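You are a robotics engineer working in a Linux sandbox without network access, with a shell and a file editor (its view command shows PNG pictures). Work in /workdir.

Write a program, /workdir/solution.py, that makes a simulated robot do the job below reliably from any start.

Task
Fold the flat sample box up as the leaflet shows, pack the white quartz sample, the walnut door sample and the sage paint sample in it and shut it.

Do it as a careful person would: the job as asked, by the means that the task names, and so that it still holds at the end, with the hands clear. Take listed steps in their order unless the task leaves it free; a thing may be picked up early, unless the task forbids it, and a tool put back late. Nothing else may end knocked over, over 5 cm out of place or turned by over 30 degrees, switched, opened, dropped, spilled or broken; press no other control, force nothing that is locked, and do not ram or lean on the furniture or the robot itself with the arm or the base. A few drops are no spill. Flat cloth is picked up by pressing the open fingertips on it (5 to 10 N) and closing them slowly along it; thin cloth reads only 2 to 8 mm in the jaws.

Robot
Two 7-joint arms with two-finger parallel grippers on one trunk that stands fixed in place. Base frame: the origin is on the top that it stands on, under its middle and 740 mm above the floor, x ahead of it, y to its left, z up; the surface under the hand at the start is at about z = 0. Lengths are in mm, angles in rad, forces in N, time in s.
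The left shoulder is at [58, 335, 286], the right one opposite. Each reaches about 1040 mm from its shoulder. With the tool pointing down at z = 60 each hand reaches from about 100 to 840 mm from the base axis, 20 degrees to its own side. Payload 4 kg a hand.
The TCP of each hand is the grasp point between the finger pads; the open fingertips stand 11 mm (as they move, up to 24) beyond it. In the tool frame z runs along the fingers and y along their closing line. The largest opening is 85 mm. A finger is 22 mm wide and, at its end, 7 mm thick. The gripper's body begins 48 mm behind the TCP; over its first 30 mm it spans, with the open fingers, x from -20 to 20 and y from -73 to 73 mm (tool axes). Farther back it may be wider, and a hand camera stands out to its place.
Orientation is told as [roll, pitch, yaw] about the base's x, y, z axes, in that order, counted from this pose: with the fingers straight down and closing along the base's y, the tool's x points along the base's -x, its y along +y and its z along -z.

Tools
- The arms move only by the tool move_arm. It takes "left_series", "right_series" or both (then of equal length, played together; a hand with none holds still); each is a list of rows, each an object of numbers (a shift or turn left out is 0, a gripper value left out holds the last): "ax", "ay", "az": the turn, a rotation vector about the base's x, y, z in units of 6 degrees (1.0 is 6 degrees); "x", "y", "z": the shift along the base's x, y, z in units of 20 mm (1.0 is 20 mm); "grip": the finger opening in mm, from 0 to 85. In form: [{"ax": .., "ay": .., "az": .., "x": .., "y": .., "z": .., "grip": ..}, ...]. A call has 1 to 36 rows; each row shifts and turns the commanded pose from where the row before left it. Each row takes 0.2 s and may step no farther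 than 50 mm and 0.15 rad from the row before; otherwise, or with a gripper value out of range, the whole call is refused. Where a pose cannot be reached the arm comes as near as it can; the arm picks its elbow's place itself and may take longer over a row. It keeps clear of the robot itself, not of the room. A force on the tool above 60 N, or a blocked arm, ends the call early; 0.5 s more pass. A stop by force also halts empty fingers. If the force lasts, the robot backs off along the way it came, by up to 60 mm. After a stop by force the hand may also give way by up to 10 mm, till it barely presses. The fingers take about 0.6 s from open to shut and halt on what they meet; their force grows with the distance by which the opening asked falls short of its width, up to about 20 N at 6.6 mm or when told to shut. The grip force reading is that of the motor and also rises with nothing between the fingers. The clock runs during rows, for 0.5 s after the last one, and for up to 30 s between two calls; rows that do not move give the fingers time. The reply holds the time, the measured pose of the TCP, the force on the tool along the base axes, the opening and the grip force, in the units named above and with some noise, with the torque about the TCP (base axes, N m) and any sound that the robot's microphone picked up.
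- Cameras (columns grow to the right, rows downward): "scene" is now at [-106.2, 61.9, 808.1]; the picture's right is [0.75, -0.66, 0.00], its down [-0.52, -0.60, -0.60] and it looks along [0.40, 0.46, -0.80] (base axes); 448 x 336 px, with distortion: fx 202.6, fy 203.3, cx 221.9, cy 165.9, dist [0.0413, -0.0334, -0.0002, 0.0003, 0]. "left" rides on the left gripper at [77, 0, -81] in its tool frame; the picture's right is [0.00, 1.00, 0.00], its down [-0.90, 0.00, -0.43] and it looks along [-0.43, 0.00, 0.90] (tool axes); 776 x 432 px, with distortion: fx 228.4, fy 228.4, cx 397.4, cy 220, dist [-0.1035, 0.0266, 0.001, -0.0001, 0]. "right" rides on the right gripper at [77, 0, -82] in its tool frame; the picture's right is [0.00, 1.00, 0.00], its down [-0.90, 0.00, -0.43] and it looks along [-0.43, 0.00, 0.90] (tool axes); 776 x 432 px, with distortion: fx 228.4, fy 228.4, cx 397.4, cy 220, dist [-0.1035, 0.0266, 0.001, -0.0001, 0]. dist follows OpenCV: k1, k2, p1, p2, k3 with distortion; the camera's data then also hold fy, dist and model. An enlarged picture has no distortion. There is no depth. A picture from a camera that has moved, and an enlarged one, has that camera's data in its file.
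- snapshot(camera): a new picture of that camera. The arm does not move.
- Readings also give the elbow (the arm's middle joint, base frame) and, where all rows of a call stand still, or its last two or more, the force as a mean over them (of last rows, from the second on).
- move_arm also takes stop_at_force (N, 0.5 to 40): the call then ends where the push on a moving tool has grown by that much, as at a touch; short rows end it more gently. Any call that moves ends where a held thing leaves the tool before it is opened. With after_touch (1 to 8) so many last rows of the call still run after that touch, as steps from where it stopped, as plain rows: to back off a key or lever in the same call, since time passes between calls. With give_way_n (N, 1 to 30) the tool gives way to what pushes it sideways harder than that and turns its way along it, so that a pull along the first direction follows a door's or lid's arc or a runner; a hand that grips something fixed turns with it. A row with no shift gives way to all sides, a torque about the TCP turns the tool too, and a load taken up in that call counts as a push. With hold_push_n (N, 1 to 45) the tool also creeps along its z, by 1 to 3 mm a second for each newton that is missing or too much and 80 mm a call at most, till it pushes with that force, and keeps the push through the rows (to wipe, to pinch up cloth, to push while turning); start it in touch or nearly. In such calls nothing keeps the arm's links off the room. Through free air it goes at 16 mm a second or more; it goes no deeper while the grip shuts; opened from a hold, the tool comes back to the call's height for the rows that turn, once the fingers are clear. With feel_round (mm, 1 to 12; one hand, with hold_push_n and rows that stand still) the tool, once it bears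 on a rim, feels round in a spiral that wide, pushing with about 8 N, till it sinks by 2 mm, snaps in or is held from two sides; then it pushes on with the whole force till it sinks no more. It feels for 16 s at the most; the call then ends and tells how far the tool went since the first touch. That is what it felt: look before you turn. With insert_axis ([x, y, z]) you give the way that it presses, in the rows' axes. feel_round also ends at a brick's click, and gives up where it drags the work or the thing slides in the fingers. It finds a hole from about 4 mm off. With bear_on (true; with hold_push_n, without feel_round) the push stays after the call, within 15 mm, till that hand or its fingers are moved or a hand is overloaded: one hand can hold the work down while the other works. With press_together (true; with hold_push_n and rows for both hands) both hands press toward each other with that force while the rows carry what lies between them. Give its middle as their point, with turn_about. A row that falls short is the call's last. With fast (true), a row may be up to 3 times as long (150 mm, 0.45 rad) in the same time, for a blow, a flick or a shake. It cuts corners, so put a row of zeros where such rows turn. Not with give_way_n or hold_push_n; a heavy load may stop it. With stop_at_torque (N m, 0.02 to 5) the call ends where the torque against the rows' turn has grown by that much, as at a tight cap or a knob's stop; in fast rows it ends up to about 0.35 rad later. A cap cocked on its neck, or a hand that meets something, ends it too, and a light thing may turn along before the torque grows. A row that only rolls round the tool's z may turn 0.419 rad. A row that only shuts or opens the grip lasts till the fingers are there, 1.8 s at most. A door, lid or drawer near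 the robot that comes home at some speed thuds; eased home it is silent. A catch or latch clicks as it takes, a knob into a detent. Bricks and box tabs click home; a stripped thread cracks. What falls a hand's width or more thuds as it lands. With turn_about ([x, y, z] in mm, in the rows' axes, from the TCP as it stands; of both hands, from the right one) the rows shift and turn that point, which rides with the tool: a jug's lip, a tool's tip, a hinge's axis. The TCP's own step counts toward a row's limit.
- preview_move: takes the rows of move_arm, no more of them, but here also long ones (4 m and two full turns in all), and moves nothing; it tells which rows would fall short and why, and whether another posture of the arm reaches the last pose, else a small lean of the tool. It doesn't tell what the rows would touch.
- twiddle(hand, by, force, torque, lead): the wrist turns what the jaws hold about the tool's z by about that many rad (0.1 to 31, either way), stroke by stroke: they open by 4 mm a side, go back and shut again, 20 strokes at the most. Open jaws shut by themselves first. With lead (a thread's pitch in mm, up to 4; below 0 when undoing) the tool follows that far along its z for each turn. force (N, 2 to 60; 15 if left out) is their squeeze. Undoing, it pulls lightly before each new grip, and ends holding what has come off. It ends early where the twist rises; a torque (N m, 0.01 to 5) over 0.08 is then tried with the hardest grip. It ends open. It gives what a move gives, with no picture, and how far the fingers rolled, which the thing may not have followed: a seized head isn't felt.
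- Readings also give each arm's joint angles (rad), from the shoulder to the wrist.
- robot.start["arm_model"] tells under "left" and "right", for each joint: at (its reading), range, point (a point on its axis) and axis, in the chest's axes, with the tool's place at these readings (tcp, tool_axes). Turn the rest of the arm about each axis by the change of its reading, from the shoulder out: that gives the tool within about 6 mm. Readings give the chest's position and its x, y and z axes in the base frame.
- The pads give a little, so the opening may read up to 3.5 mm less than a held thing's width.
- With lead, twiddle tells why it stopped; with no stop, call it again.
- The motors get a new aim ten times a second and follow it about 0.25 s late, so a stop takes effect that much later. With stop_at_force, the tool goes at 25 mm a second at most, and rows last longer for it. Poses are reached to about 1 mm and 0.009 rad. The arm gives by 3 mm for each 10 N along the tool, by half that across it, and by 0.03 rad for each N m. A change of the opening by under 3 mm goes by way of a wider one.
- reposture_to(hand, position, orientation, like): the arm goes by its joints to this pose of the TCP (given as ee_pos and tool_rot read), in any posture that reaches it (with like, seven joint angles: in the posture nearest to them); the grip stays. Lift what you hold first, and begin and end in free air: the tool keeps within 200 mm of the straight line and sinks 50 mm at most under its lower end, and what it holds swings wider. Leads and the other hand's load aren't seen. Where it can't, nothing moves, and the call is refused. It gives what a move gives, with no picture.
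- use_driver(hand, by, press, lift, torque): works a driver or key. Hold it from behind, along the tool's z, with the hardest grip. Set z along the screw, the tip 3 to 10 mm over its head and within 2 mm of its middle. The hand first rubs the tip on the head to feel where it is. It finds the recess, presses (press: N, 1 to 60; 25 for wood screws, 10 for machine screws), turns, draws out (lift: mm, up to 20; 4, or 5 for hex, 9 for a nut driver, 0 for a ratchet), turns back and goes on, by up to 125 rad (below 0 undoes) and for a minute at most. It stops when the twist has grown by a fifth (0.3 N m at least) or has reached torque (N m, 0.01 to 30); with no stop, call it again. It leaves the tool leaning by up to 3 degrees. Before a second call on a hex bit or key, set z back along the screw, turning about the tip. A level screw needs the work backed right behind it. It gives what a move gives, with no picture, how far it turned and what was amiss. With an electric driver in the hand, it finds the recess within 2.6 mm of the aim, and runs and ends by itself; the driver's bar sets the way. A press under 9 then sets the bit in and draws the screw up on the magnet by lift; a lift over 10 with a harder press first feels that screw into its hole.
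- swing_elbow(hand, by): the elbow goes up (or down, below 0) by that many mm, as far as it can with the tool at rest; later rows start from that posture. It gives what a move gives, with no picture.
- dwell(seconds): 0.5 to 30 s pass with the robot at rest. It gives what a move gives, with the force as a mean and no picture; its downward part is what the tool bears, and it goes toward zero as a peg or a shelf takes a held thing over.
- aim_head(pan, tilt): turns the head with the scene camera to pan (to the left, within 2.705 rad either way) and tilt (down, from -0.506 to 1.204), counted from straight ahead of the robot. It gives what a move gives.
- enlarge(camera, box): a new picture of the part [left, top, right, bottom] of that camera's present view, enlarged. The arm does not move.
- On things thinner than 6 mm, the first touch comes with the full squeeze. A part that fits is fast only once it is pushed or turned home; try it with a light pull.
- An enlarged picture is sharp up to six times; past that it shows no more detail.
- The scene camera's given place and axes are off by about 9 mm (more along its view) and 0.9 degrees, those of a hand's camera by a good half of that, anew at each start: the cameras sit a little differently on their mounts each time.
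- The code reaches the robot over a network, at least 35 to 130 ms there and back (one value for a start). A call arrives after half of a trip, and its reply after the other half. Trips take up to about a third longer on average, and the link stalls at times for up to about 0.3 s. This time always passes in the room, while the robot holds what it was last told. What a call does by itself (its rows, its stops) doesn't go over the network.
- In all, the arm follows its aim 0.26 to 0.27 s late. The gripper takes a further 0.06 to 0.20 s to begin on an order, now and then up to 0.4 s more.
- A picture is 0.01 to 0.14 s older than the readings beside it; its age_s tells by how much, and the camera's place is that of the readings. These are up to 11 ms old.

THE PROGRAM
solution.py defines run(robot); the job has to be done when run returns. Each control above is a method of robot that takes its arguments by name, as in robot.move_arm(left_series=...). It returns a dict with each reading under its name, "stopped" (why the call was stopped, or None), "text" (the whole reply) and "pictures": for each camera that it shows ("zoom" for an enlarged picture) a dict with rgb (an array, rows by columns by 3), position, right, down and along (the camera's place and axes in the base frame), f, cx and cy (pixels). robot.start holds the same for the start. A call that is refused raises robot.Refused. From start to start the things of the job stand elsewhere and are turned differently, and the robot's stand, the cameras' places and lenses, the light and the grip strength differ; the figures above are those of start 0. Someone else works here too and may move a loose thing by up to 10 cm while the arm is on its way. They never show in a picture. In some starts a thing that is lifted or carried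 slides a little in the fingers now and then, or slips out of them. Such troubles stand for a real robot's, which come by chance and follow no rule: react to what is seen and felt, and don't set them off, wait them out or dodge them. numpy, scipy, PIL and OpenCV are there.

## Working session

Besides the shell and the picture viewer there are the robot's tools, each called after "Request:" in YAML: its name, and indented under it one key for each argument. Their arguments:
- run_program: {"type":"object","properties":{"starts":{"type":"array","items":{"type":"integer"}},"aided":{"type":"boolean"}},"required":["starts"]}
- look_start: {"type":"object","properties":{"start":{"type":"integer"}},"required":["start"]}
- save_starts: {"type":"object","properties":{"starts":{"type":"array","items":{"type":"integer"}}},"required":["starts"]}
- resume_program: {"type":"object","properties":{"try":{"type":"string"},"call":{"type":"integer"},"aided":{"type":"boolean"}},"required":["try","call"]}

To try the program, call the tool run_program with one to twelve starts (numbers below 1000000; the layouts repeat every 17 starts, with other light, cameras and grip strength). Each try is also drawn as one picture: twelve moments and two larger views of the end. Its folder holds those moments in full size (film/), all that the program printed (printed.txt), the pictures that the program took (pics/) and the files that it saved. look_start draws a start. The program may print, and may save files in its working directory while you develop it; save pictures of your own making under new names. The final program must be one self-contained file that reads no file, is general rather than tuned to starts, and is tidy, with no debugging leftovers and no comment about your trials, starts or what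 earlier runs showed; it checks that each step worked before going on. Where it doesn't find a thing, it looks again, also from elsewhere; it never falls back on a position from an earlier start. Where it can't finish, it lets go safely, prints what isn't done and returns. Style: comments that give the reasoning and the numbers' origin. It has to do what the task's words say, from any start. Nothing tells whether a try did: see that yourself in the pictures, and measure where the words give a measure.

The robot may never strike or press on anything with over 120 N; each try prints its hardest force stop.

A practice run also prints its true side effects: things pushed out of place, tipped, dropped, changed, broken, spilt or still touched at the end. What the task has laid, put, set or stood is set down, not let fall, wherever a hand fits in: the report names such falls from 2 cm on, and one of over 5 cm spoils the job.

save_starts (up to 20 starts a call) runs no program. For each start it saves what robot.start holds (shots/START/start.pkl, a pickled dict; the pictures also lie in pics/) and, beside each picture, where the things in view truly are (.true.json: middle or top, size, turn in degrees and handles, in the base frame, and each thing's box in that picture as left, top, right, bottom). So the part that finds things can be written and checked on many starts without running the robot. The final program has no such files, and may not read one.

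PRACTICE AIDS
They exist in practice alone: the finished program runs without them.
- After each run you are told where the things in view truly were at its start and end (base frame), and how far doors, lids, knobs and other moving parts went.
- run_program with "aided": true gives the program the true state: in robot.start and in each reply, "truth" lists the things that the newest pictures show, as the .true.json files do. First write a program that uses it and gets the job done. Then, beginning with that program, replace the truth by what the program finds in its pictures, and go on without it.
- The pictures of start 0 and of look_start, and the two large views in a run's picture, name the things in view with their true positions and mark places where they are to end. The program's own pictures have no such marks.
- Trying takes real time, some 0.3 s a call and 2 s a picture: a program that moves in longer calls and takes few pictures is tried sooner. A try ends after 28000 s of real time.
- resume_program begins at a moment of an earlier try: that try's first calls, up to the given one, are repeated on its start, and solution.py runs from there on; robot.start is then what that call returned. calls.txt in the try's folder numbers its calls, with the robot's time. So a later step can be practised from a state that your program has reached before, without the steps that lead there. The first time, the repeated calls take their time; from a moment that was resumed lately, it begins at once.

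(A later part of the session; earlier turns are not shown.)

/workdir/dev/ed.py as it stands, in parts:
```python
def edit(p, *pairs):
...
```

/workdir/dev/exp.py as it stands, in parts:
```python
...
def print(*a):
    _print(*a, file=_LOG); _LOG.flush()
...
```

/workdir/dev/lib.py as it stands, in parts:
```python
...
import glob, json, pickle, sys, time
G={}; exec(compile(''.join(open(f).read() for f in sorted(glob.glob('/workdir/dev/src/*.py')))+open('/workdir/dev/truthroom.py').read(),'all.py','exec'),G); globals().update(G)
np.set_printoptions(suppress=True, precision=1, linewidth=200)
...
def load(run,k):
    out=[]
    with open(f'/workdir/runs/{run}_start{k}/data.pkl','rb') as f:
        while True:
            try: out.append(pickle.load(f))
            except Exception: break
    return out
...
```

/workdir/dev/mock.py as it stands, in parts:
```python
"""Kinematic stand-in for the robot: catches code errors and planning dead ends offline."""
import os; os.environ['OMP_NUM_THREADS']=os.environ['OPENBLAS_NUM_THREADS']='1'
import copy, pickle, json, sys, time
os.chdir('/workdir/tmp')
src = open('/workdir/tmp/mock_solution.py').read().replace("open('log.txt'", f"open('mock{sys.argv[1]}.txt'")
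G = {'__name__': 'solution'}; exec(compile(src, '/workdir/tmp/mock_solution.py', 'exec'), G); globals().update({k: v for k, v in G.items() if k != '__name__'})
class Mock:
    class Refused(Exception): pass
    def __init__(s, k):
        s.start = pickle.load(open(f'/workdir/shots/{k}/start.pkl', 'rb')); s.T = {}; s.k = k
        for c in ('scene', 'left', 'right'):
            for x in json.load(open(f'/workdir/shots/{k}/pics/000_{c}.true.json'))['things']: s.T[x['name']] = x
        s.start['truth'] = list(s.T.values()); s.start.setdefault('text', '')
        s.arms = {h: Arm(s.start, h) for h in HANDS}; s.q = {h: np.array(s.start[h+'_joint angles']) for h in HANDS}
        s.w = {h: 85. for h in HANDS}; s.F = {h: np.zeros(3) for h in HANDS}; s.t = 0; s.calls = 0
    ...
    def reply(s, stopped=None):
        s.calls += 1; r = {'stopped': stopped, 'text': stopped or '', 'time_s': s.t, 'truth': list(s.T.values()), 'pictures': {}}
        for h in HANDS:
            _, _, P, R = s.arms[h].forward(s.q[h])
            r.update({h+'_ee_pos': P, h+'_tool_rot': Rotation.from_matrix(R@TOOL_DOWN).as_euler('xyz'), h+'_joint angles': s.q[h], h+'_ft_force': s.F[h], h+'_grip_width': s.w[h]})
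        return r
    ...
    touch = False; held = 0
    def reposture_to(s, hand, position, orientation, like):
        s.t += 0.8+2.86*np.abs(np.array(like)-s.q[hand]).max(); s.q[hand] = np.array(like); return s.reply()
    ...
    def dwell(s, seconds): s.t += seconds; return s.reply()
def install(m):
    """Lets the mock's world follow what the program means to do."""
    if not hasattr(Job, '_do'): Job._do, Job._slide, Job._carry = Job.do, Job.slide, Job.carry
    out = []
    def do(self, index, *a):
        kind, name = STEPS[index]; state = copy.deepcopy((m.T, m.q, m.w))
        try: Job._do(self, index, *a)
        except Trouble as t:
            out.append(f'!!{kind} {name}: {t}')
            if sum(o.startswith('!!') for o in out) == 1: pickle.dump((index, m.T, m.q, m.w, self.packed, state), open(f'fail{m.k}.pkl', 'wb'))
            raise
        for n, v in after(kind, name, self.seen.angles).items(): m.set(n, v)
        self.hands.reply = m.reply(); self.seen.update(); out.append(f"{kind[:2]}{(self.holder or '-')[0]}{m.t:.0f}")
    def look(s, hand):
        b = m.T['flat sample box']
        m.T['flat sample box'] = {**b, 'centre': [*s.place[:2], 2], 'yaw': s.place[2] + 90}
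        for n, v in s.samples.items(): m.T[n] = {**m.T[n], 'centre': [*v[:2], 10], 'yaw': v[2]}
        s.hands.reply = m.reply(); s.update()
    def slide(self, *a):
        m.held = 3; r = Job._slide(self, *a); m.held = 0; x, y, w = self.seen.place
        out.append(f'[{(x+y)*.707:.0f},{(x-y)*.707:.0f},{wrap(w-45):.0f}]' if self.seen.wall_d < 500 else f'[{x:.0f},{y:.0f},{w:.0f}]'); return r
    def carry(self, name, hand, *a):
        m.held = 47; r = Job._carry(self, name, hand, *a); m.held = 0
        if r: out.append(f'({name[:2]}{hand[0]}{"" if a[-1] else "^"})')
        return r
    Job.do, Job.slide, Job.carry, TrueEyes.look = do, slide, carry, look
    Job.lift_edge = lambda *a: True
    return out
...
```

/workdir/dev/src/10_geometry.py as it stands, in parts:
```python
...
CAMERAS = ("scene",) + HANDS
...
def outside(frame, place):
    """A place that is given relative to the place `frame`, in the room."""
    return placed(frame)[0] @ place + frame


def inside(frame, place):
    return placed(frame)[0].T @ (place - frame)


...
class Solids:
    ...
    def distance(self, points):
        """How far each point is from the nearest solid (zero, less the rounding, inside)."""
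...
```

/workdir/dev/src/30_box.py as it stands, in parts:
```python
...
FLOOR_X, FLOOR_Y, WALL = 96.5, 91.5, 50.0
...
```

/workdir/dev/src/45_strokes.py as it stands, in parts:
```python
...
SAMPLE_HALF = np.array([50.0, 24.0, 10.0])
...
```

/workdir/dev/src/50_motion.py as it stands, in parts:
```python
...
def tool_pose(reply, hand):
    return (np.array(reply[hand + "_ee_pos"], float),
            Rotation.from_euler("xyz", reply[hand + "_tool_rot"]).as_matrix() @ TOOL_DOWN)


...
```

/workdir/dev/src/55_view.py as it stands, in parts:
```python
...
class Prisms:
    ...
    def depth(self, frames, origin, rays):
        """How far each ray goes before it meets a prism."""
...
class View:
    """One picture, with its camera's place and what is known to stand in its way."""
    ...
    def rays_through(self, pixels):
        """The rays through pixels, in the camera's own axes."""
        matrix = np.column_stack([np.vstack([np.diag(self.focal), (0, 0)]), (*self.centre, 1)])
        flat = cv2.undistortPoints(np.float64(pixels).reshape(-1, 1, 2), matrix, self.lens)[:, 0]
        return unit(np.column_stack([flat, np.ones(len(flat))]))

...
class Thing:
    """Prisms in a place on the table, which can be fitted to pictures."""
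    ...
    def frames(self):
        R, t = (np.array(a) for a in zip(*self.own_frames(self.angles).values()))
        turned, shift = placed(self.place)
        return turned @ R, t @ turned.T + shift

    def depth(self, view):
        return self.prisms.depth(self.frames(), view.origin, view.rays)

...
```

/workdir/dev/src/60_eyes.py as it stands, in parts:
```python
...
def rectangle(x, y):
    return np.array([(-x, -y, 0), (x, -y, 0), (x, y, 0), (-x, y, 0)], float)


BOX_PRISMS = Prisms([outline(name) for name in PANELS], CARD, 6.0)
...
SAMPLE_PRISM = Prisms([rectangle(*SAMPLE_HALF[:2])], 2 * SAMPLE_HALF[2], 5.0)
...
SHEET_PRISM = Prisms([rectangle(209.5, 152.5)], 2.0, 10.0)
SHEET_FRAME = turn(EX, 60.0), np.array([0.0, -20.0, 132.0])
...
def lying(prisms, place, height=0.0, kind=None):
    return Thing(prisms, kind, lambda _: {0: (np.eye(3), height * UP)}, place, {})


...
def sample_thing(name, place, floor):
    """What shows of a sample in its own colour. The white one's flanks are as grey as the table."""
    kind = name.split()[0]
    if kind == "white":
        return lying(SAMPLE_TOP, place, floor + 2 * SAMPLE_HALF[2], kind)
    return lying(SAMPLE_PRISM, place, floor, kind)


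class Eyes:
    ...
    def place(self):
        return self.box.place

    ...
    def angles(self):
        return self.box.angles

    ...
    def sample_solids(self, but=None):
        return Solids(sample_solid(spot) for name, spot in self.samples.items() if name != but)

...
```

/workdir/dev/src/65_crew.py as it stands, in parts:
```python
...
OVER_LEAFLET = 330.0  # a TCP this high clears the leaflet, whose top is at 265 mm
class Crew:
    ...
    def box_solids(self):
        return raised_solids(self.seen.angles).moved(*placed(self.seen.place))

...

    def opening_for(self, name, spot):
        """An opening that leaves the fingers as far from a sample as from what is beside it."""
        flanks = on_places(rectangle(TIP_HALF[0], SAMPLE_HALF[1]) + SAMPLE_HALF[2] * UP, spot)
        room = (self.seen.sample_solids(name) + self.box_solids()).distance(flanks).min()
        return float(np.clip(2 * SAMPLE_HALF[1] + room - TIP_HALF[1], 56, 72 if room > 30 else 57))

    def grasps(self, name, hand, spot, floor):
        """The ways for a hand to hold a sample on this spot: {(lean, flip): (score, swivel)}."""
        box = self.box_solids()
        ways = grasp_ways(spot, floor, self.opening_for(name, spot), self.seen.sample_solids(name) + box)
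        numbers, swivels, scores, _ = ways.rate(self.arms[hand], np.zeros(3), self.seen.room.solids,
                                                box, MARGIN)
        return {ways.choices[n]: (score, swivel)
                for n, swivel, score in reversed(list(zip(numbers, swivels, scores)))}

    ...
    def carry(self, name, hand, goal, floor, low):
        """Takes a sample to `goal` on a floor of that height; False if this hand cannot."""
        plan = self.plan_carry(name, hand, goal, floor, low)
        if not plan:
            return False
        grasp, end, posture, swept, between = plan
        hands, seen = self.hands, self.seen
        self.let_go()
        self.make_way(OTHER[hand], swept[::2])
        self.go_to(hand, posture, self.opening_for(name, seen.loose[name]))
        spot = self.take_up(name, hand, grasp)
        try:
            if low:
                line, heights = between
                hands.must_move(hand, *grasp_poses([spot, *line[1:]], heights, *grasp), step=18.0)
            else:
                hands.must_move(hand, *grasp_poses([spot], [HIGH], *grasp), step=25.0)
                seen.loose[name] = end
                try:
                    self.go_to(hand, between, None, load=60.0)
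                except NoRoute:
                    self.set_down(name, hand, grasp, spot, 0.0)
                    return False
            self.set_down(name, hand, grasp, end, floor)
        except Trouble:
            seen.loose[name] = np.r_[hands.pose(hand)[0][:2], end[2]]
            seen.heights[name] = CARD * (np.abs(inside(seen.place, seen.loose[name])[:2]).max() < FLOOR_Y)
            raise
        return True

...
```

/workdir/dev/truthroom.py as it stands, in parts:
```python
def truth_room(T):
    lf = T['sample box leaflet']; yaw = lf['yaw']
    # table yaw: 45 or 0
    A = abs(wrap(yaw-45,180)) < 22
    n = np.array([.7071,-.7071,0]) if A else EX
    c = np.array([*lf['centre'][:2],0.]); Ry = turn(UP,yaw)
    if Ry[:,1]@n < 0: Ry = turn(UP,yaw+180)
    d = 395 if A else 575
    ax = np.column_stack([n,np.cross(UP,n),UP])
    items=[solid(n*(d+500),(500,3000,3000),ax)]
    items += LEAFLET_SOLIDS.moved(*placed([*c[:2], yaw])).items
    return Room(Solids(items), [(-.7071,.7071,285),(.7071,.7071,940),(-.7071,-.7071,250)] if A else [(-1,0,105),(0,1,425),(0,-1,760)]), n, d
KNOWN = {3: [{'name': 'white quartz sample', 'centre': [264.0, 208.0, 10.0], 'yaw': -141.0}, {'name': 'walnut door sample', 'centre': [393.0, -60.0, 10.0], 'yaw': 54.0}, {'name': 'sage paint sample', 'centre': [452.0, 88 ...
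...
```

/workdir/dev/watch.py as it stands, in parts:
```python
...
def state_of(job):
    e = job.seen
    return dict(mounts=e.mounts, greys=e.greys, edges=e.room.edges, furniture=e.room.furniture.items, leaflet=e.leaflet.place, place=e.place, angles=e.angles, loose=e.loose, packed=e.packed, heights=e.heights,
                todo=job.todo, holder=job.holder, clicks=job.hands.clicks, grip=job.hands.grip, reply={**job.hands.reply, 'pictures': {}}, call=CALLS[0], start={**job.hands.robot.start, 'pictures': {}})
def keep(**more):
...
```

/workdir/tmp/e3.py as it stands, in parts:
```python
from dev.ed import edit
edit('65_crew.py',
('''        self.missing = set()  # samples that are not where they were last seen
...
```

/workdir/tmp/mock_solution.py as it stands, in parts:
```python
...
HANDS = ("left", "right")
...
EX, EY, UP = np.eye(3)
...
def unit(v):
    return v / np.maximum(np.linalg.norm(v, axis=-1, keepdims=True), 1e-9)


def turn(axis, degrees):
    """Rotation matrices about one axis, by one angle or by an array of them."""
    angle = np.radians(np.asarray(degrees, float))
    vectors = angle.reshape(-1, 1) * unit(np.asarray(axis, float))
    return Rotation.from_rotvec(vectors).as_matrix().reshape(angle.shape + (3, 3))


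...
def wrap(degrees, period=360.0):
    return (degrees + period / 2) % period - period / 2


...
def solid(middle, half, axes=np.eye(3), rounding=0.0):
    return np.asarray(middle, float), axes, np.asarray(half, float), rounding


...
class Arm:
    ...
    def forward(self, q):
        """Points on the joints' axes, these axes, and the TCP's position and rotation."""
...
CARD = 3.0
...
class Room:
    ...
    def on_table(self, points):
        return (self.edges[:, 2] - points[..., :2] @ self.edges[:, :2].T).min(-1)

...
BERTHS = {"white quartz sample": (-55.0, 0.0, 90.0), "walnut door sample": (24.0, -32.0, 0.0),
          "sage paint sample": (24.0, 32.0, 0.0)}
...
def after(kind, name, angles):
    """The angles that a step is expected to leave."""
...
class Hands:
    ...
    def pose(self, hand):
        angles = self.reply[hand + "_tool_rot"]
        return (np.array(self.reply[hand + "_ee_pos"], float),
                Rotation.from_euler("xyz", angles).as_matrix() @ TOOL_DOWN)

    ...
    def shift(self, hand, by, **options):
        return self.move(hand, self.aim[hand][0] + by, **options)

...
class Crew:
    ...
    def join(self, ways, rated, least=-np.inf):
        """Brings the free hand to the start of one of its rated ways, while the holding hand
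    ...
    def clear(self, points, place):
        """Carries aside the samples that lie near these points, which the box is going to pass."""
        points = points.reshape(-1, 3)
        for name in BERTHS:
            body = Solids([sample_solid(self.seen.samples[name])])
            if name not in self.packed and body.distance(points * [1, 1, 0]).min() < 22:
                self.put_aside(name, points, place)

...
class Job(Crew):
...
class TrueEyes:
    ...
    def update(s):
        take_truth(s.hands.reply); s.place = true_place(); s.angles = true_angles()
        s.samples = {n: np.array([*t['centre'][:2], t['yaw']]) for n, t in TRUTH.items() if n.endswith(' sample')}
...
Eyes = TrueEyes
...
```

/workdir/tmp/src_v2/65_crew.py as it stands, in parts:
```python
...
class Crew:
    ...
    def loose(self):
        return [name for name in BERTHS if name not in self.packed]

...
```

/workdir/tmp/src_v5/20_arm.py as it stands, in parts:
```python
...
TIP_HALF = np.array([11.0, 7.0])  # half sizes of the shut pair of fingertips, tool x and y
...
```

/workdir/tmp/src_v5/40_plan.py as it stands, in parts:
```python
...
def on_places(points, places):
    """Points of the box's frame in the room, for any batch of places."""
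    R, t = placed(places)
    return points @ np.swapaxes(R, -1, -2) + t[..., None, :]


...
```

```bash
cd /workdir; python3 - <<'E'
s=open('dev/truthroom.py').read()
s=s.replace("d = 395 if A else 575","d = 436 if A else 596").replace("[(-.7071,.7071,285),(.7071,.7071,940),(-.7071,-.7071,250)] if A else [(-1,0,105),(0,1,425),(0,-1,760)]","[(-.7071,.7071,260),(.7071,.7071,900),(-.7071,-.7071,300),(.7071,-.7071,436)] if A else [(-1,0,108),(0,1,444),(0,-1,852),(1,0,596)]").replace("items=[solid(n*(d+500),(500,3000,3000),ax)]","items=[solid(n*(d+500),(500,3000,3000),ax,4)]")
open('dev/truthroom.py','w').write(s)
m=open('dev/mock.py').read()
i=m.index('class Mock:'); j=m.index('def install(m)')
head='''"""Kinematic stand-in for the robot: catches code errors and planning dead ends offline."""
import os; os.environ['OMP_NUM_THREADS']=os.environ['OPENBLAS_NUM_THREADS']='1'
import copy, pickle, json, sys, time, glob
os.chdir('/workdir/tmp')
src = open('/workdir/tmp/mock_solution.py').read()
G = {'__name__': 'solution'}; exec(compile(src, '/workdir/tmp/mock_solution.py', 'exec'), G); globals().update({k: v for k, v in G.items() if k != '__name__'})
np.set_printoptions(suppress=True, precision=1, linewidth=200)
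'''
tail='''def install(m, verbose=False):
    """Lets the mock's world follow what the program means to do."""
    out = []
    def survey(self):
        e, T = self.seen, m.T
        for t in KNOWN.get(m.k % 17, []): T.setdefault(t['name'], t)
        e.room, _, m.wall = truth_room(T); b = T['flat sample box']
        e.box = Thing(BOX_PRISMS, 'card', panel_frames, [*b['centre'][:2], b['yaw'] - 90], {})
        e.loose = {n: np.array([*T[n]['centre'][:2], T[n]['yaw']], float) for n in BERTHS}
        for h in HANDS: self.hands.shift(h, max(OVER_LEAFLET - self.hands.pose(h)[0][2], 0) * UP, step=25.0)
    def trace(self, *a):
        if verbose: print(*a)
        if a[0] == '==': out.append(f"{a[1][:2]}{m.t:.0f}"); m.state = snapshot(self)
        if a[0] == 'way': out[-1] += a[1][0]; self.hands.clicks += 2 * (self.todo[0][0] == 'seat')
        if a[0] == 'TROUBLE':
            out.append(f'!!{a[1]}')
            if sum(o.startswith('!!') for o in out) == 1: pickle.dump((snapshot(self), m.state), open(f'fail{m.k}.pkl', 'wb'))
    def snapshot(job):
        e = job.seen; return copy.deepcopy((m.q, m.w, m.F, job.todo, job.holder, e.place, e.angles, e.loose, e.packed, e.heights, job.hands.clicks))
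    def slide(self, *a):
        m.held = 3; r = inner['slide'](self, *a); m.held = 0; x, y, w = self.seen.place
        out.append(f'[{(x+y)*.707:.0f},{(x-y)*.707:.0f},{wrap(w-45):.0f}]' if m.wall < 500 else f'[{x:.0f},{y:.0f},{w:.0f}]'); return r
    def carry(self, name, hand, *a):
        m.held = 47; r = inner['carry'](self, name, hand, *a); m.held = 0
        if r: out.append(f'({name[:2]}{hand[0]}{"" if a[-1] else "^"})')
        return r
    Job.survey, Job.trace, Job.slide, Job.carry, Job.note = survey, trace, slide, carry, lambda *a: None
    Eyes.view = lambda *a: 1; Eyes.follow_box = Eyes.follow_sample = lambda *a: True; Eyes.is_gone = lambda *a: False; Eyes.head_views = lambda *a: []
    Job.lift_edge = lambda *a: 60; Job.find_missing = lambda s: s.missing.clear()
    return out
inner = dict(slide=Job.slide, carry=Job.carry)
def failed(k, before=False):
    """The job as it stood at its first failure."""
    m = Mock(k); install(m, True); job = Job(m); job.survey(); e = job.seen
    m.q, m.w, m.F, job.todo, job.holder, e.box.place, e.box.angles, e.loose, e.packed, e.heights, job.hands.clicks = pickle.load(open(f'fail{k}.pkl', 'rb'))[before]
    h = job.hands; h.reply = m.reply(); h.aim = {x: h.pose(x) for x in HANDS}; h.grip = dict(m.w); m.state = None
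    return m, job
if __name__ == '__main__':
    for k in map(int, sys.argv[1:]):
        m = Mock(k); t0 = time.time(); out = install(m); G['print'] = lambda s: out.append(s[:60])
        G['run'](m); print(k, ' '.join(out), f'calls {m.calls} cpu {time.time()-t0:.0f}', flush=True)
'''
open('dev/mock.py','w').write(head+m[i:j]+tail)
E
cat > dev/mockall.sh <<'E'
#!/bin/bash
# usage: mockall.sh starts...
cd /workdir; cat dev/src/*.py dev/truthroom.py > tmp/mock_solution.py
printf '%s\n' "$@" | xargs -P2 -I{} sh -c 'python3 dev/mock.py {} 2>&1 | tail -4' 
E
ls shots; time timeout 560 dev/mockall.sh 4 9 0 11
```

```text
0
1
10
11
12
14
15
16
17
18
19
2
20
21
22
23
24
25
26
27
3
30
31
32
33
35
37
4
5
6
7
8
9
9 cr2 (sal)l cr77r ea116 [477,-120,-117]l ea168l st186l ea194r ea232l st277l cr303r ro350r se374r cr400 [632,64,-27]r cr460r cr499l li536l up580r pa643 (whl^) pa667 !!no hand can take it to the box [674,106,-27] !!no hand can take it to the box [717,64,-27] !!no hand can take it to the box [717,64,-5] !!no hand can take it to the box [759,21,-5] !!no hand can take it to the box [759,21,18] !!no hand can take it to the box [689,7,18] !!no hand can take it to the box Gave up: no hand can take it to the box. Not done: pack waln calls 333 cpu 67
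4 cr2l cr40r ea84 (whl) (wal) [479,-87,-120]l ea206l st225l ea231r ea280 !!the arms cannot get at it [507,-87,23]r st338r cr367l ro405l se446l cr466r cr508r cr540r li594r up630 [493,12,15]r pa697 (whl) pa724 !!no hand can take it to the box [535,54,15] !!no hand can take it to the box [578,12,15] !!no hand can take it to the box [620,-30,15] !!no hand can take it to the box [662,12,15] !!no hand can take it to the box [705,-30,15] !!no hand can take it to the box [747,-73,15] !!no hand can take it to the box Gave up: no hand can take it to the box. Not done: pack waln calls 346 cpu 92
0 cr2r cr36 (sal) [517,-37,-21]l ea124l ea142l st163l ea174l ea193r st227r cr250l ro284 !!the arms cannot get at it [474,-80,17]l se349l cr380r cr414r cr454r li497r up527r pa567 !!no hand can take it to the box [531,-23,17] (whl) pa603 !!no hand can take it to the box [588,5,17] !!no hand can take it to the box [630,-37,17] !!no hand can take it to the box (wal) [672,-80,17] !!no hand can take it to the box [715,-37,17] !!no hand can take it to the box [757,-80,17] !!no hand can take it to the box [743,-66,39] !!no hand can take it to the box Gave up: no hand can take it to the box. Not done: pack waln calls 321 cpu 90
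11 cr2l cr43 (whl) (wal) (sal) [501,-96,-18]r ea198 !!the arms cannot get at it [515,-82,-40]l ea246l st267l ea279l ea298r st330r cr337l ro374l se414l cr447 [642,45,-25]r cr500r cr545l li578l up621r pa680 (whl) pa709 !!no hand can take it to the box [684,3,-25] !!no hand can take it to the box [727,-40,-25] !!no hand can take it to the box [755,-96,-25] !!no hand can take it to the box [755,-96,-3] !!no hand can take it to the box [783,-40,-3] !!no hand can take it to the box [755,-40,20] !!no hand can take it to the box Gave up: no hand can take it to the box. Not done: pack waln calls 343 cpu 81
real	2m55.113s
user	5m14.539s
sys	0m15.529s
```

```bash
cd /workdir; cat > tmp/e4.py <<'E'
from dev.ed import edit
edit('65_crew.py',
(('''    def opening_for(self''', '''    def grasps(self'''), '''    def in_box(self, spot):
        return np.abs(inside(self.seen.place, spot)[:2]).max() < FLOOR_Y

    def opening_for(self, name, spot):
        """The jaws pass a sample by 12 mm a side, or by 4.5 mm where room is scarce."""
        flanks = on_places(rectangle(TIP_HALF[0], SAMPLE_HALF[1]) + SAMPLE_HALF[2] * UP, spot)
        room = (self.seen.sample_solids(name) + self.box_solids()).distance(flanks).min()
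        return 57.0 if room < 26 or self.in_box(spot) else 72.0

'''),
('CARD * (np.abs(inside(seen.place, seen.loose[name])[:2]).max() < FLOOR_Y)', 'CARD * self.in_box(seen.loose[name])'))
E
PYTHONPATH=. python3 tmp/e4.py; time timeout 575 dev/mockall.sh 1 3 5 6 30 2 8 12 15
```

```text
3 cr2l cr45 (whr) (war) (sar) [200,-37,-281] [282,127,-317]r ea246r ea285l st324l ea329l ea348r st381l cr419l ro437 !!the arms cannot get at it [382,287,-287]l se514l cr542r cr574r cr618r li664r up698r pa749 (whr^) pa797 (war^) pa842 (sar^) sh901l The box is folded, packed and shut. calls 394 cpu 72
1 cr2 (sal)l cr69 (whr^) (war^) (sar) [53,-60,-61] [281,171,-27]r ea314l ea368l st394l ea401r ea449r st507r cr537r ro561 [321,291,63]l se621l cr642r cr679r cr725r li767r up807r pa853 (whr^) pa898 (war) pa933 (sar^) sh981l The box is folded, packed and shut. calls 402 cpu 85
5 cr2l cr42r ea89l ea137l st154l ea161l ea180r st220r cr243l ro277 [480,-12,-14]l se339l cr366r cr408r cr460 [438,2,8]r li529r up567r pa588 (whl) pa615 (wal) pa638 (sal) sh665l The box is folded, packed and shut. calls 299 cpu 39
6 cr2l cr35l ea78 (whl) (wal) (sal) [543,-13,-17]l ea201l st221l ea231l ea251r st277r cr296l ro332l se366l cr387 [600,16,-10]r cr438r cr477l li518r up560r pa617 (whl) pa641 (wal) pa680 (sal) sh706l The box is folded, packed and shut. calls 316 cpu 57
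30 cr2 (whl)r cr55 (wal^) [544,-40,-19]l ea170l ea186l st206l ea217l ea237r st284r cr315l ro354l se388l cr408 [756,30,-19]r cr457r cr497l li540 [501,-54,-101]l up611l pa651 (whl) pa689 (wal^) pa737 (sal) sh760l The box is folded, packed and shut. calls 329 cpu 55
2 cr2 (sal)l cr56 (wal) [481,-27,-30]r ea123 !!the arms cannot get at it [467,-98,-120]l ea182l st202l ea208r ea246l st275r cr309r ro347r se387r cr413 [594,171,-45]r cr474r cr517l li553l up595r pa649 (whl) pa688 (wal) pa717 (sal) sh737l The box is folded, packed and shut. calls 320 cpu 56
8 cr2 (whl)r cr69 (sal^) [537,-27,-28]l ea162l ea180l st201l ea211l ea231r st265r cr296l ro334l se371l cr391 [636,72,-28]r cr439r cr485l li527l up563r pa617 (whl) pa644 (wal) pa668 (sal^) sh702l The box is folded, packed and shut. calls 299 cpu 48
15 cr2 (wal)r cr69 (whl) [594,-62,-0]l ea161l ea210l st236l ea245l ea265r st317r cr350l ro391l se436l cr456 [283,-6,-165]l cr531l cr564r li603l up635l pa676 (whl) pa717 [537,-6,-165] (wal^) pa779 (sal^) sh799l The box is folded, packed and shut. calls 348 cpu 40
12 cr2r cr45 (wal) (sal) [561,13,-18]l ea172l ea189l st209l ea220l ea240r st275r cr295l ro332 (whl) [433,56,170] (whr)r se448r cr470l cr508l cr549r li585l up617l pa661 (whr) pa693 (wal^) pa721 (sar^) sh771l The box is folded, packed and shut. calls 337 cpu 83
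real	4m42.175s
user	8m46.226s
sys	0m8.765s
```

```bash
cd /workdir; cat > dev/mock2.py <<'E'
"""Mock with crude pictures: tries the perception's wiring and the reactions to disturbances. usage: mock2.py start event..."""
import sys; events = sys.argv[2:]; sys.argv = sys.argv[:2]
src = open('/workdir/dev/mock.py').read(); exec(src[:src.index('def install(m')].replace("src = open('/workdir/tmp/mock_solution.py').read()", "src = open('/workdir/tmp/mock_solution2.py').read().replace(\"open('log.txt'\", f\"open('mock{sys.argv[1]}.txt'\").replace(\"open('data.pkl'\", \"open('/dev/null'\")").replace('mock_solution.py', 'mock_solution2.py'))
def rgb(w, r, l): return np.exp(np.linalg.solve([[1, 0, -1], [1.2, -2, 0.8], [1 / 3] * 3], [w, r, 4.9 + l]))
COL = dict(card=rgb(.44, 0, 0), paper=rgb(.12, 0, .34), white=rgb(0, 0, .45), walnut=rgb(.38, .2, -.2), sage=rgb(-.1, -.32, -.2))
class World(Mock):
    def __init__(s, k):
        super().__init__(k); T = s.T
        for t in KNOWN.get(k % 17, []): T.setdefault(t['name'], t)
        s.room = truth_room(T)[0]; b = T['flat sample box']; lf = T['sample box leaflet']
        s.box = Thing(BOX_PRISMS, 'card', panel_frames, [*b['centre'][:2], b['yaw'] - 90], {})
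        s.leaf = Thing(SHEET_PRISM, "paper", lambda _: {0: SHEET_FRAME}, [*lf['centre'][:2], lf['yaw']], {})
        s.S = {n: np.array([*T[n]['centre'][:2], T[n]['yaw']], float) for n in BERTHS}; s.H = dict.fromkeys(BERTHS, 0.); s.att = {}; s.sliding = False
        s.cam = {c: dict(s.start['pictures'][c]) for c in CAMERAS}; s.head = np.array(s.start['head pan, tilt']); s.head0 = s.head.copy(); s.rays = {}; s.heard = ''
        s.start['pictures'] = {c: s.picture(c) for c in CAMERAS}; s.start['truth'] = s.truth()
    def truth(s):
        return ([dict(name='flat sample box', centre=[*s.box.place[:2], 2], yaw=s.box.place[2] + 90, tilt=0)] + [dict(name=n, now=a) for n, a in s.box.angles.items()]
                + [dict(name=n, centre=[*p[:2], s.H[n] + 10], yaw=p[2]) for n, p in s.S.items()])
    def reply(s, stopped=None):
        r = super().reply(stopped); r['truth'] = s.truth(); r['text'] += s.heard; s.heard = ''; return r
    def picture(s, c):
        p = dict(s.cam[c]); A = np.column_stack([p[a] for a in ('right', 'down', 'along')]); o = np.array(p['position'], float)
        if c == 'scene': A = turn(UP, np.degrees(s.head[0] - s.head0[0])) @ A @ turn(EX, -np.degrees(s.head[1] - s.head0[1]))
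        else:
            P0, R0 = tool_pose(s.start, c); _, _, P, R = s.arms[c].forward(s.q[c]); o = P + R @ R0.T @ (o - P0); A = R @ R0.T @ A
        p.update(position=o, right=A[:, 0], down=A[:, 1], along=A[:, 2]); h, w = p['rgb'].shape[:2]
        if c not in s.rays:
            v = View(c, p, np.zeros(6), (np.zeros((1, 3)), np.ones(1))); s.rays[c] = v.rays_through(np.stack(np.meshgrid(np.arange(0, w, 2) + .5, np.arange(0, h, 2) + .5), -1))
        rays = s.rays[c] @ A.T; d = np.where(rays[:, 2] < -1e-3, -o[2] / np.minimum(rays[:, 2], -1e-3), 1e5)
        im = np.where(s.room.on_table(o + rays * d[:, None])[:, None] > 0, rgb(0, 0, 0), rgb(.3, .1, -1.2))
        def draw(prisms, frames, colour, shade):
            for i in range(len(prisms.planes)):
                one = copy.copy(prisms); one.planes = prisms.planes[i:i + 1]; e = one.depth([f[i:i + 1] for f in frames], o, rays); m = e < d
                d[m] = e[m]; im[m] = colour * (1 - shade + shade * abs(frames[0][i][:, 2] @ unit(np.array([.5, .2, .9]))))
        draw(BOX_PRISMS, s.box.frames(), COL['card'], .35); draw(SHEET_PRISM, s.leaf.frames(), COL['paper'], 0)
        for n in BERTHS:
            if n.startswith('white'): draw(SAMPLE_PRISM, lying(SAMPLE_PRISM, s.S[n], s.H[n] - .1).frames(), rgb(0, 0, 0), 0)
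            t = sample_thing(n, s.S[n], s.H[n]); draw(t.prisms, t.frames(), COL[n.split()[0]], 0)
        p['rgb'] = np.uint8(cv2.resize(np.float32(im).reshape(h // 2, w // 2, 3), (w, h)).clip(0, 255)); return p
    def snapshot(s, camera): return dict(text='taken', stopped=None, truth=s.truth(), pictures={camera: s.picture(camera)})
    def aim_head(s, pan, tilt): s.head = np.array([pan, tilt]); return s.reply()
    def hand_place(s, h):
        _, _, P, R = s.arms[h].forward(s.q[h]); tip = P + 21 * R[:, 2]; return np.array([*tip[:2], np.degrees(np.arctan2(R[1, 1], R[0, 1]))]), tip[2]
    def follow(s):
        for h, (n, rel, z0) in list(s.att.items()):
            at, z = s.hand_place(h)
            if n == 'box':
                old = s.box.place; s.box.place = outside(at, rel)
                for m in BERTHS:
                    if s.H[m]: s.S[m] = outside(s.box.place, inside(old, s.S[m]))
            else: s.S[n] = outside(at, rel); s.H[n] = z - z0
            if s.w[h] > (50 if n != 'box' else 10): s.drop(h)
    def drop(s, h):
        n = s.att.pop(h)[0]
        if n != 'box': s.H[n] = CARD * (np.abs(inside(s.box.place, s.S[n])[:2]).max() < 90)
    def reposture_to(s, **k): super().reposture_to(**k); s.follow(); return s.reply()
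    def move_arm(s, **k):
        r = super().move_arm(**k); s.follow(); why = r['stopped']
        for h in HANDS:
            if h + '_series' not in k: continue
            at, z = s.hand_place(h)
            if s.w[h] == 0 and h not in s.att and any('grip' in row for row in k[h + '_series']):
                if s.sliding and z < 40: s.att[h] = 'box', inside(at, s.box.place), 0; s.w[h] = 3
                for n in BERTHS:
                    if z < 16 and (np.abs(inside(s.S[n], at)[:2]) < [45, 13]).all():
                        rel = inside(at, s.S[n]); rel[0] = 0; rel[2] = 90 + 180 * np.round((rel[2] - 90) / 180); s.att[h] = n, rel, z - s.H[n]; s.w[h] = 47
            def due(e):
                if e in events: events.remove(e); G['log']('EVENT', e); return True
            for n in BERTHS:
                near = np.linalg.norm((at - s.S[n])[:2]) < 30 and h not in s.att
                if near and (z < 90 and due('far' + n[:2]) or z < 40 and due('near' + n[:2])): s.S[n] = s.S[n] + [60, -60, 20]
                if h in s.att and s.att[h][0] == n and z > 50:
                    if due('slide' + n[:2]): s.att[h][1][1] += 9
                    if due('slip' + n[:2]): s.drop(h); s.w[h] = 0; why = 'stopped in row 2: the held thing left the tool'
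            if z < 30 and np.linalg.norm((at - s.box.place)[:2]) < 90 and due('box'): s.box.place = s.box.place + [60, 50, 12]
        return s.reply(why)
m = World(int(sys.argv[1])); t0 = time.time()
def look(self, hand, worked=(), _inner=Job.look):
    if sys._getframe(1).f_code.co_name == 'attempt':
        kind, name = self.todo[0]
        if 'fail' + kind in events: events.remove('fail' + kind)
        else: m.box.angles = after(kind, name, m.box.angles)
    return _inner(self, hand, worked)
def slide(self, *a, _inner=Job.slide):
    m.sliding = True
    try: return _inner(self, *a)
    finally: m.sliding = False
def seat(self, *a, _inner=Job.seat_tabs): m.heard = '\nheard: click, click'; _inner(self, *a)
Job.look, Job.slide, Job.seat_tabs, Job.lift_edge = look, slide, seat, lambda *a: 60
G['run'](m); print('calls', m.calls, 'cpu', int(time.time() - t0), 'left', events, [inside(m.box.place, p) for p in m.S.values()])
E
cat dev/src/*.py dev/truthroom.py dev/watch.py > tmp/mock_solution2.py
(timeout 560 python3 dev/mock2.py 5 > tmp/a.txt 2>&1 & timeout 560 python3 dev/mock2.py 9 box farsa nearwh slidewa slipsa failear failshut > tmp/b.txt 2>&1; wait); tail -n 8 tmp/a.txt tmp/b.txt; grep -v " lid \| lift \|bear\|deepest\|creased" tmp/mock9.txt | cut -c1-170 | head -70
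```

```text
==> tmp/a.txt <==
The front wall's two tabs were not heard to click home.
Gave up: the left hand was stopped: out of reach (mock). Not done: shut lid.
calls 878 cpu 225 left [] [array([-55.9,  -5. , -90. ]), array([ 24.7, -31.9, 180. ]), array([  25.4,   32. , -180. ])]

==> tmp/b.txt <==
The front wall's two tabs were not heard to click home.
Gave up: there is no place to put the sage paint sample aside. Not done: pack sage paint sample, shut lid.
calls 882 cpu 230 left ['failshut'] [array([-56.2,  -5.5, -90. ]), array([ 24.7, -31.1,   0. ]), array([  25.2,   32.9, -180. ])]
    0 first [ 365.    30.  -142.5] [310. 365.  18.] [900. 300. 260. 436.]
    6 close [312.  361.9  18. ]
   24 close [311.9 362.   18. ]
   46 close [311.8 362.   18. ]
   62 close [311.8 361.9  18. ]
   68 close [311.8 361.9  18. ]
   72 close [311.8 361.9  18.1]
   72 leaflet True [ 363.8   29.4 -141.9]
   81 white quartz sample [632.4 616.4 134.9] 7
   81 walnut door sample [423.2 663.1  16.5] 7
   81 sage paint sample [600.4 353.5  45.1] 7
   81 == crease right side call 43 cpu 42
   81 score 56.4
EVENT farsa
   87 sample 26.0 [ 59.7 -59.7  19.9] box=312,362,18t0 WH=632,616,-45z10 WA=423,663,16z10 SA=660,294,-115z10
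   87 TROUBLE the sage paint sample has been moved 
   87 trouble l tip=272,-97,89 e=0,0,0 F=0,0,0 w=72 oF=0,0,0 
   87 trouble r tip=-242,-252,418 e=0,0,0 F=0,0,0 w=85 oF=0,0,0 
   87 score 56.4
   95 look 1 err [ 0.2 -0.   0. ]  
EVENT box
  107 contradicted (np.int64(7), np.int64(82))
  127 look 1 err [-0.1 -0.1 -0.1]  
  127 TROUBLE the box has been moved 
  127 trouble l tip=8,147,306 e=0,0,0 F=0,0,0 w=0 oF=0,0,0 
  127 trouble r tip=-131,-53,193 e=0,0,0 F=0,0,0 w=85 oF=0,0,0 
  127 score 56.9
  144 look 1 err [ 0.  0. -0.]  
  153 look 1 err [0.2 0.1 0.1]  
  153 way left (0, 0, 1)
  170 look 1 err [-0.3 -0.3 -0.1]  rbe=-41 rfe=-41 rs=90
  170 done l tip=0,98,108 e=0,0,0 F=0,0,0 w=0 oF=0,0,22 
  170 == crease left side call 82 cpu 50
  170 score 49.7
  174 look 1 err [-0.   0.  -0.1]  
  187 look 1 err [ 0.2 -0.2 -0.1]  
  187 way right (50, 12, -1)
  204 look 1 err [-0.3 -0.3 -0.1]  lbe=-41 lfe=-41 ls=90
  204 done r tip=-50,-98,109 e=0,0,0 F=0,0,0 w=0 oF=0,0,37 
  204 == ear right back ear call 99 cpu 55
  204 score 52.2
  221 look 1 err [-0.2 -0.2 -0.1]  
  231 look 1 err [-0.  -0.4 -0.1]  
  231 way left (60, 26, 180)
  245 look 1 err [-0.2  0.3  0. ]  
  245 done l tip=-111,53,78 e=0,0,0 F=0,0,0 w=0 oF=0,0,26 
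  245 falls short
  245 score 51.8
  258 look 1 err [-0.  -0.4 -0.1]  
  258 way left (60, 26, 0)
  286 look 4 err [-0.2  0.  -0. ]  rbe=90 rs=81
  286 done l tip=10,61,289 e=0,0,0 F=0,0,0 w=85 oF=0,0,26 
  286 == ear right front ear call 137 cpu 69
  286 score 65.0
  295 look 1 err [ 0.  -0.2 -0. ]  
  295 way left (150, 0, 0)
  309 look 2 err [ 0.   0.2 -0.1]  rfe=90
  309 done l tip=107,58,78 e=0,0,0 F=0,0,0 w=0 oF=0,0,26 
  309 == stand right side call 146 cpu 73
  309 score 62.6
  316 look 1 err [-0.3 -0.1 -0.1]  
  316 way left (0, 0, 1)
  319 pushed l tip=0,97,30 e=0,0,0 F=0,0,0 w=0 oF=0,0,26 
  320 look 1 err [-0.5  0.4 -0. ]  rs=89
  320 done l tip=0,116,78 e=0,0,0 F=0,0,0 w=0 oF=0,0,26 
  320 == ear left front ear call 153 cpu 76
  320 score 52.0
  327 look 1 err [ 0.3  0.1 -0. ]  
  327 way left (0, 14, 180)
  340 look 2 err [ 0.3  0.2 -0.1]  lfe=90 ls=81
```

```bash
cd /workdir; grep -n "" tmp/mock9.txt | sed -n '/== pack white/,$p' | grep -v " lid [0-9]\| lift \|bear\|deepest\|creased\|trouble" | cut -c1-170 | head -60; echo; grep -n "" tmp/mock5.txt | sed -n '/== pack white/,$p' | grep -v " lid [0-9]\| lift \|bear\|deepest\|creased\|trouble" | cut -c1-170 | head -50
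```

```text
225: 1024 == pack white quartz sample call 490 cpu 202
226: 1024 score 79.9
227: 1032 sample 26.0 [-0.3 -0.2 -0.1] 
228:EVENT nearwh
229: 1034 sample 0.0 [0. 0. 0.] WH=692,556,-25z10
230: 1037 grasped l tip=194,180,2 e=0,0,0 F=0,0,0 w=0 oF=0,0,0 
231: 1037 TROUBLE the jaws did not shut on the white quartz sample 
234: 1042 missing white quartz sample True 
235: 1042 score 79.9
236: 1044 sample 26.0 [ 0.  -0.2 -0.2] 
237: 1046 sample 0.0 [-0.5  0.3 -0.1] 
238: 1049 grasped l tip=236,107,5 e=0,0,0 F=0,0,0 w=47 oF=0,0,0 
239: 1056 in hand [ 5.4  0.2 -0.2]
240: 1060 down l tip=-56,-5,4 e=0,0,0 F=0,0,0 w=47 oF=0,0,0 WH=439,373,-75z9
241: 1062 laid [-2.5  0.2 -0. ] False WH=439,373,-75z13
242: 1062 == pack walnut door sample call 527 cpu 209
243: 1062 score 80.2
244: 1068 sample 26.0 [-0.7 -0.1 -0.4] 
245: 1069 sample 0.0 [ 0.5  0.1 -0.1] 
246: 1072 grasped l tip=4,279,5 e=0,0,0 F=0,0,0 w=47 oF=0,0,0 
247:EVENT slidewa
248: 1079 in hand [9.4 0.  0. ]
249: 1083 down l tip=16,-32,4 e=0,0,0 F=0,0,0 w=47 oF=0,0,0 WA=524,369,15z9
250: 1085 laid [ 0.5  0.  -0. ] False WA=524,369,15z13
251: 1085 == pack sage paint sample call 543 cpu 212
252: 1085 score 80.1
253: 1093 sample 26.0 [ 0.1  0.4 -0.2] 
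254: 1094 sample 0.0 [-0.2 -0.3  0.2] 
255: 1098 grasped l tip=136,-140,7 e=0,0,0 F=0,0,0 w=47 oF=0,0,0 
256:EVENT slipsa
257:      HEARD 1103 stopped in row 2: the held thing left the tool
258: 1103 TROUBLE the left hand was stopped: stopped in row 2: the held thing left the tool SA=508,431,-165z13
261: 1115 missing sage paint sample True 
262: 1115 score 80.1
263: 1115 TROUBLE no hand can take it to the box 
266: 1115 score 80.1
267: 1115 slide [491.9 393.3  15.1] [511.9 413.3  -7.4] 7 1
268: 1115 TROUBLE there is no place to put the sage paint sample aside 
271: 1115 score 80.1
272: 1115 slide [491.9 393.3  15.1] [511.9 453.3  15.1] 6 1
273: 1115 TROUBLE there is no place to put the sage paint sample aside 
276: 1115 score 80.1
277: 1115 slide [491.9 393.3  15.1] [511.9 453.3  15.1] 6 1
278: 1115 TROUBLE there is no place to put the sage paint sample aside 
281:END 1114.8621900688072 

215:  972 == pack white quartz sample call 475 cpu 204
216:  972 score 79.9
217:  977 sample 26.0 [0.5 0.2 0.1] 
218:  979 sample 0.0 [-0.1 -0.1  0.1] 
219:  982 grasped l tip=-53,262,5 e=0,0,0 F=0,0,0 w=47 oF=0,0,0 
220:  988 in hand [ 4.6  0.1 -0. ]
221:  993 down l tip=-56,-5,4 e=0,0,0 F=0,0,0 w=47 oF=0,0,0 WH=439,388,-74z9
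222:  995 laid [-1.2  0.1  0. ] False WH=439,388,-74z13
223:  995 == pack walnut door sample call 493 cpu 206
224:  995 score 80.2
225: 1007 sample 26.0 [-0.3  0.7  0.7] 
226: 1009 sample 0.0 [-0.7 -0.4 -0.7] 
227: 1012 grasped l tip=-514,-384,7 e=0,0,0 F=0,0,0 w=47 oF=0,0,0 
228: 1022 in hand [ 0.  -0.1  0.3]
229: 1026 down l tip=25,-32,6 e=0,0,0 F=0,0,0 w=47 oF=0,0,0 WA=524,384,196z9
230: 1028 laid [-0.6  0.1  0.1] False WA=524,384,196z13
231: 1028 == pack sage paint sample call 513 cpu 211
232: 1028 score 80.2
233: 1031 sample 26.0 [-0.2  0.7  0.4] 
234: 1033 sample 0.0 [-0.2 -0.2 -0.1] 
235: 1036 grasped l tip=221,-62,5 e=0,0,0 F=0,0,0 w=47 oF=0,0,0 
236: 1041 in hand [-0.9  0.2 -0.1]
237: 1046 down l tip=26,32,4 e=0,0,0 F=0,0,0 w=47 oF=0,0,0 SA=507,446,-164z9
238: 1048 laid [1.3 0.  0. ] False SA=507,446,-164z13
239: 1048 == shut lid call 529 cpu 214
240: 1048 score 78.1
241: 1055 look 1 err [ 0.2  0.2 -0. ] wt-12 iw+6 
242: 1055 way left (-35, 0, -1)
243: 1057 TROUBLE the left hand was stopped: out of reach (mock) 
246: 1060 look 1 err [ 0.6 -0.1 -0. ] wt-13 iw+6 
247: 1060 score 78.1
248: 1074 look 1 err [0.1 0.3 0.1] wt-13 iw+6 
249: 1074 way left (-35, 0, 1)
250: 1076 TROUBLE the left hand was stopped: out of reach (mock) 
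253: 1079 look 1 err [0.1 0.8 0.2] wt-13 iw+6 
254: 1079 score 78.1
255: 1091 look 1 err [-0.3  0.4  0.1] wt-13 iw+5 
256: 1091 way left (0, -12, -1)
257: 1092 TROUBLE the left hand was stopped: out of reach (mock) 
260: 1095 look 1 err [0.7 0.1 0. ] wt-13 iw+5 
261: 1095 score 78.1
262: 1103 look 1 err [0.4 0.5 0.1] wt-13 iw+5 
263: 1103 way left (0, -12, 1)
264: 1105 TROUBLE the left hand was stopped: out of reach (mock) 
267:END 1107.7448527986685 
```

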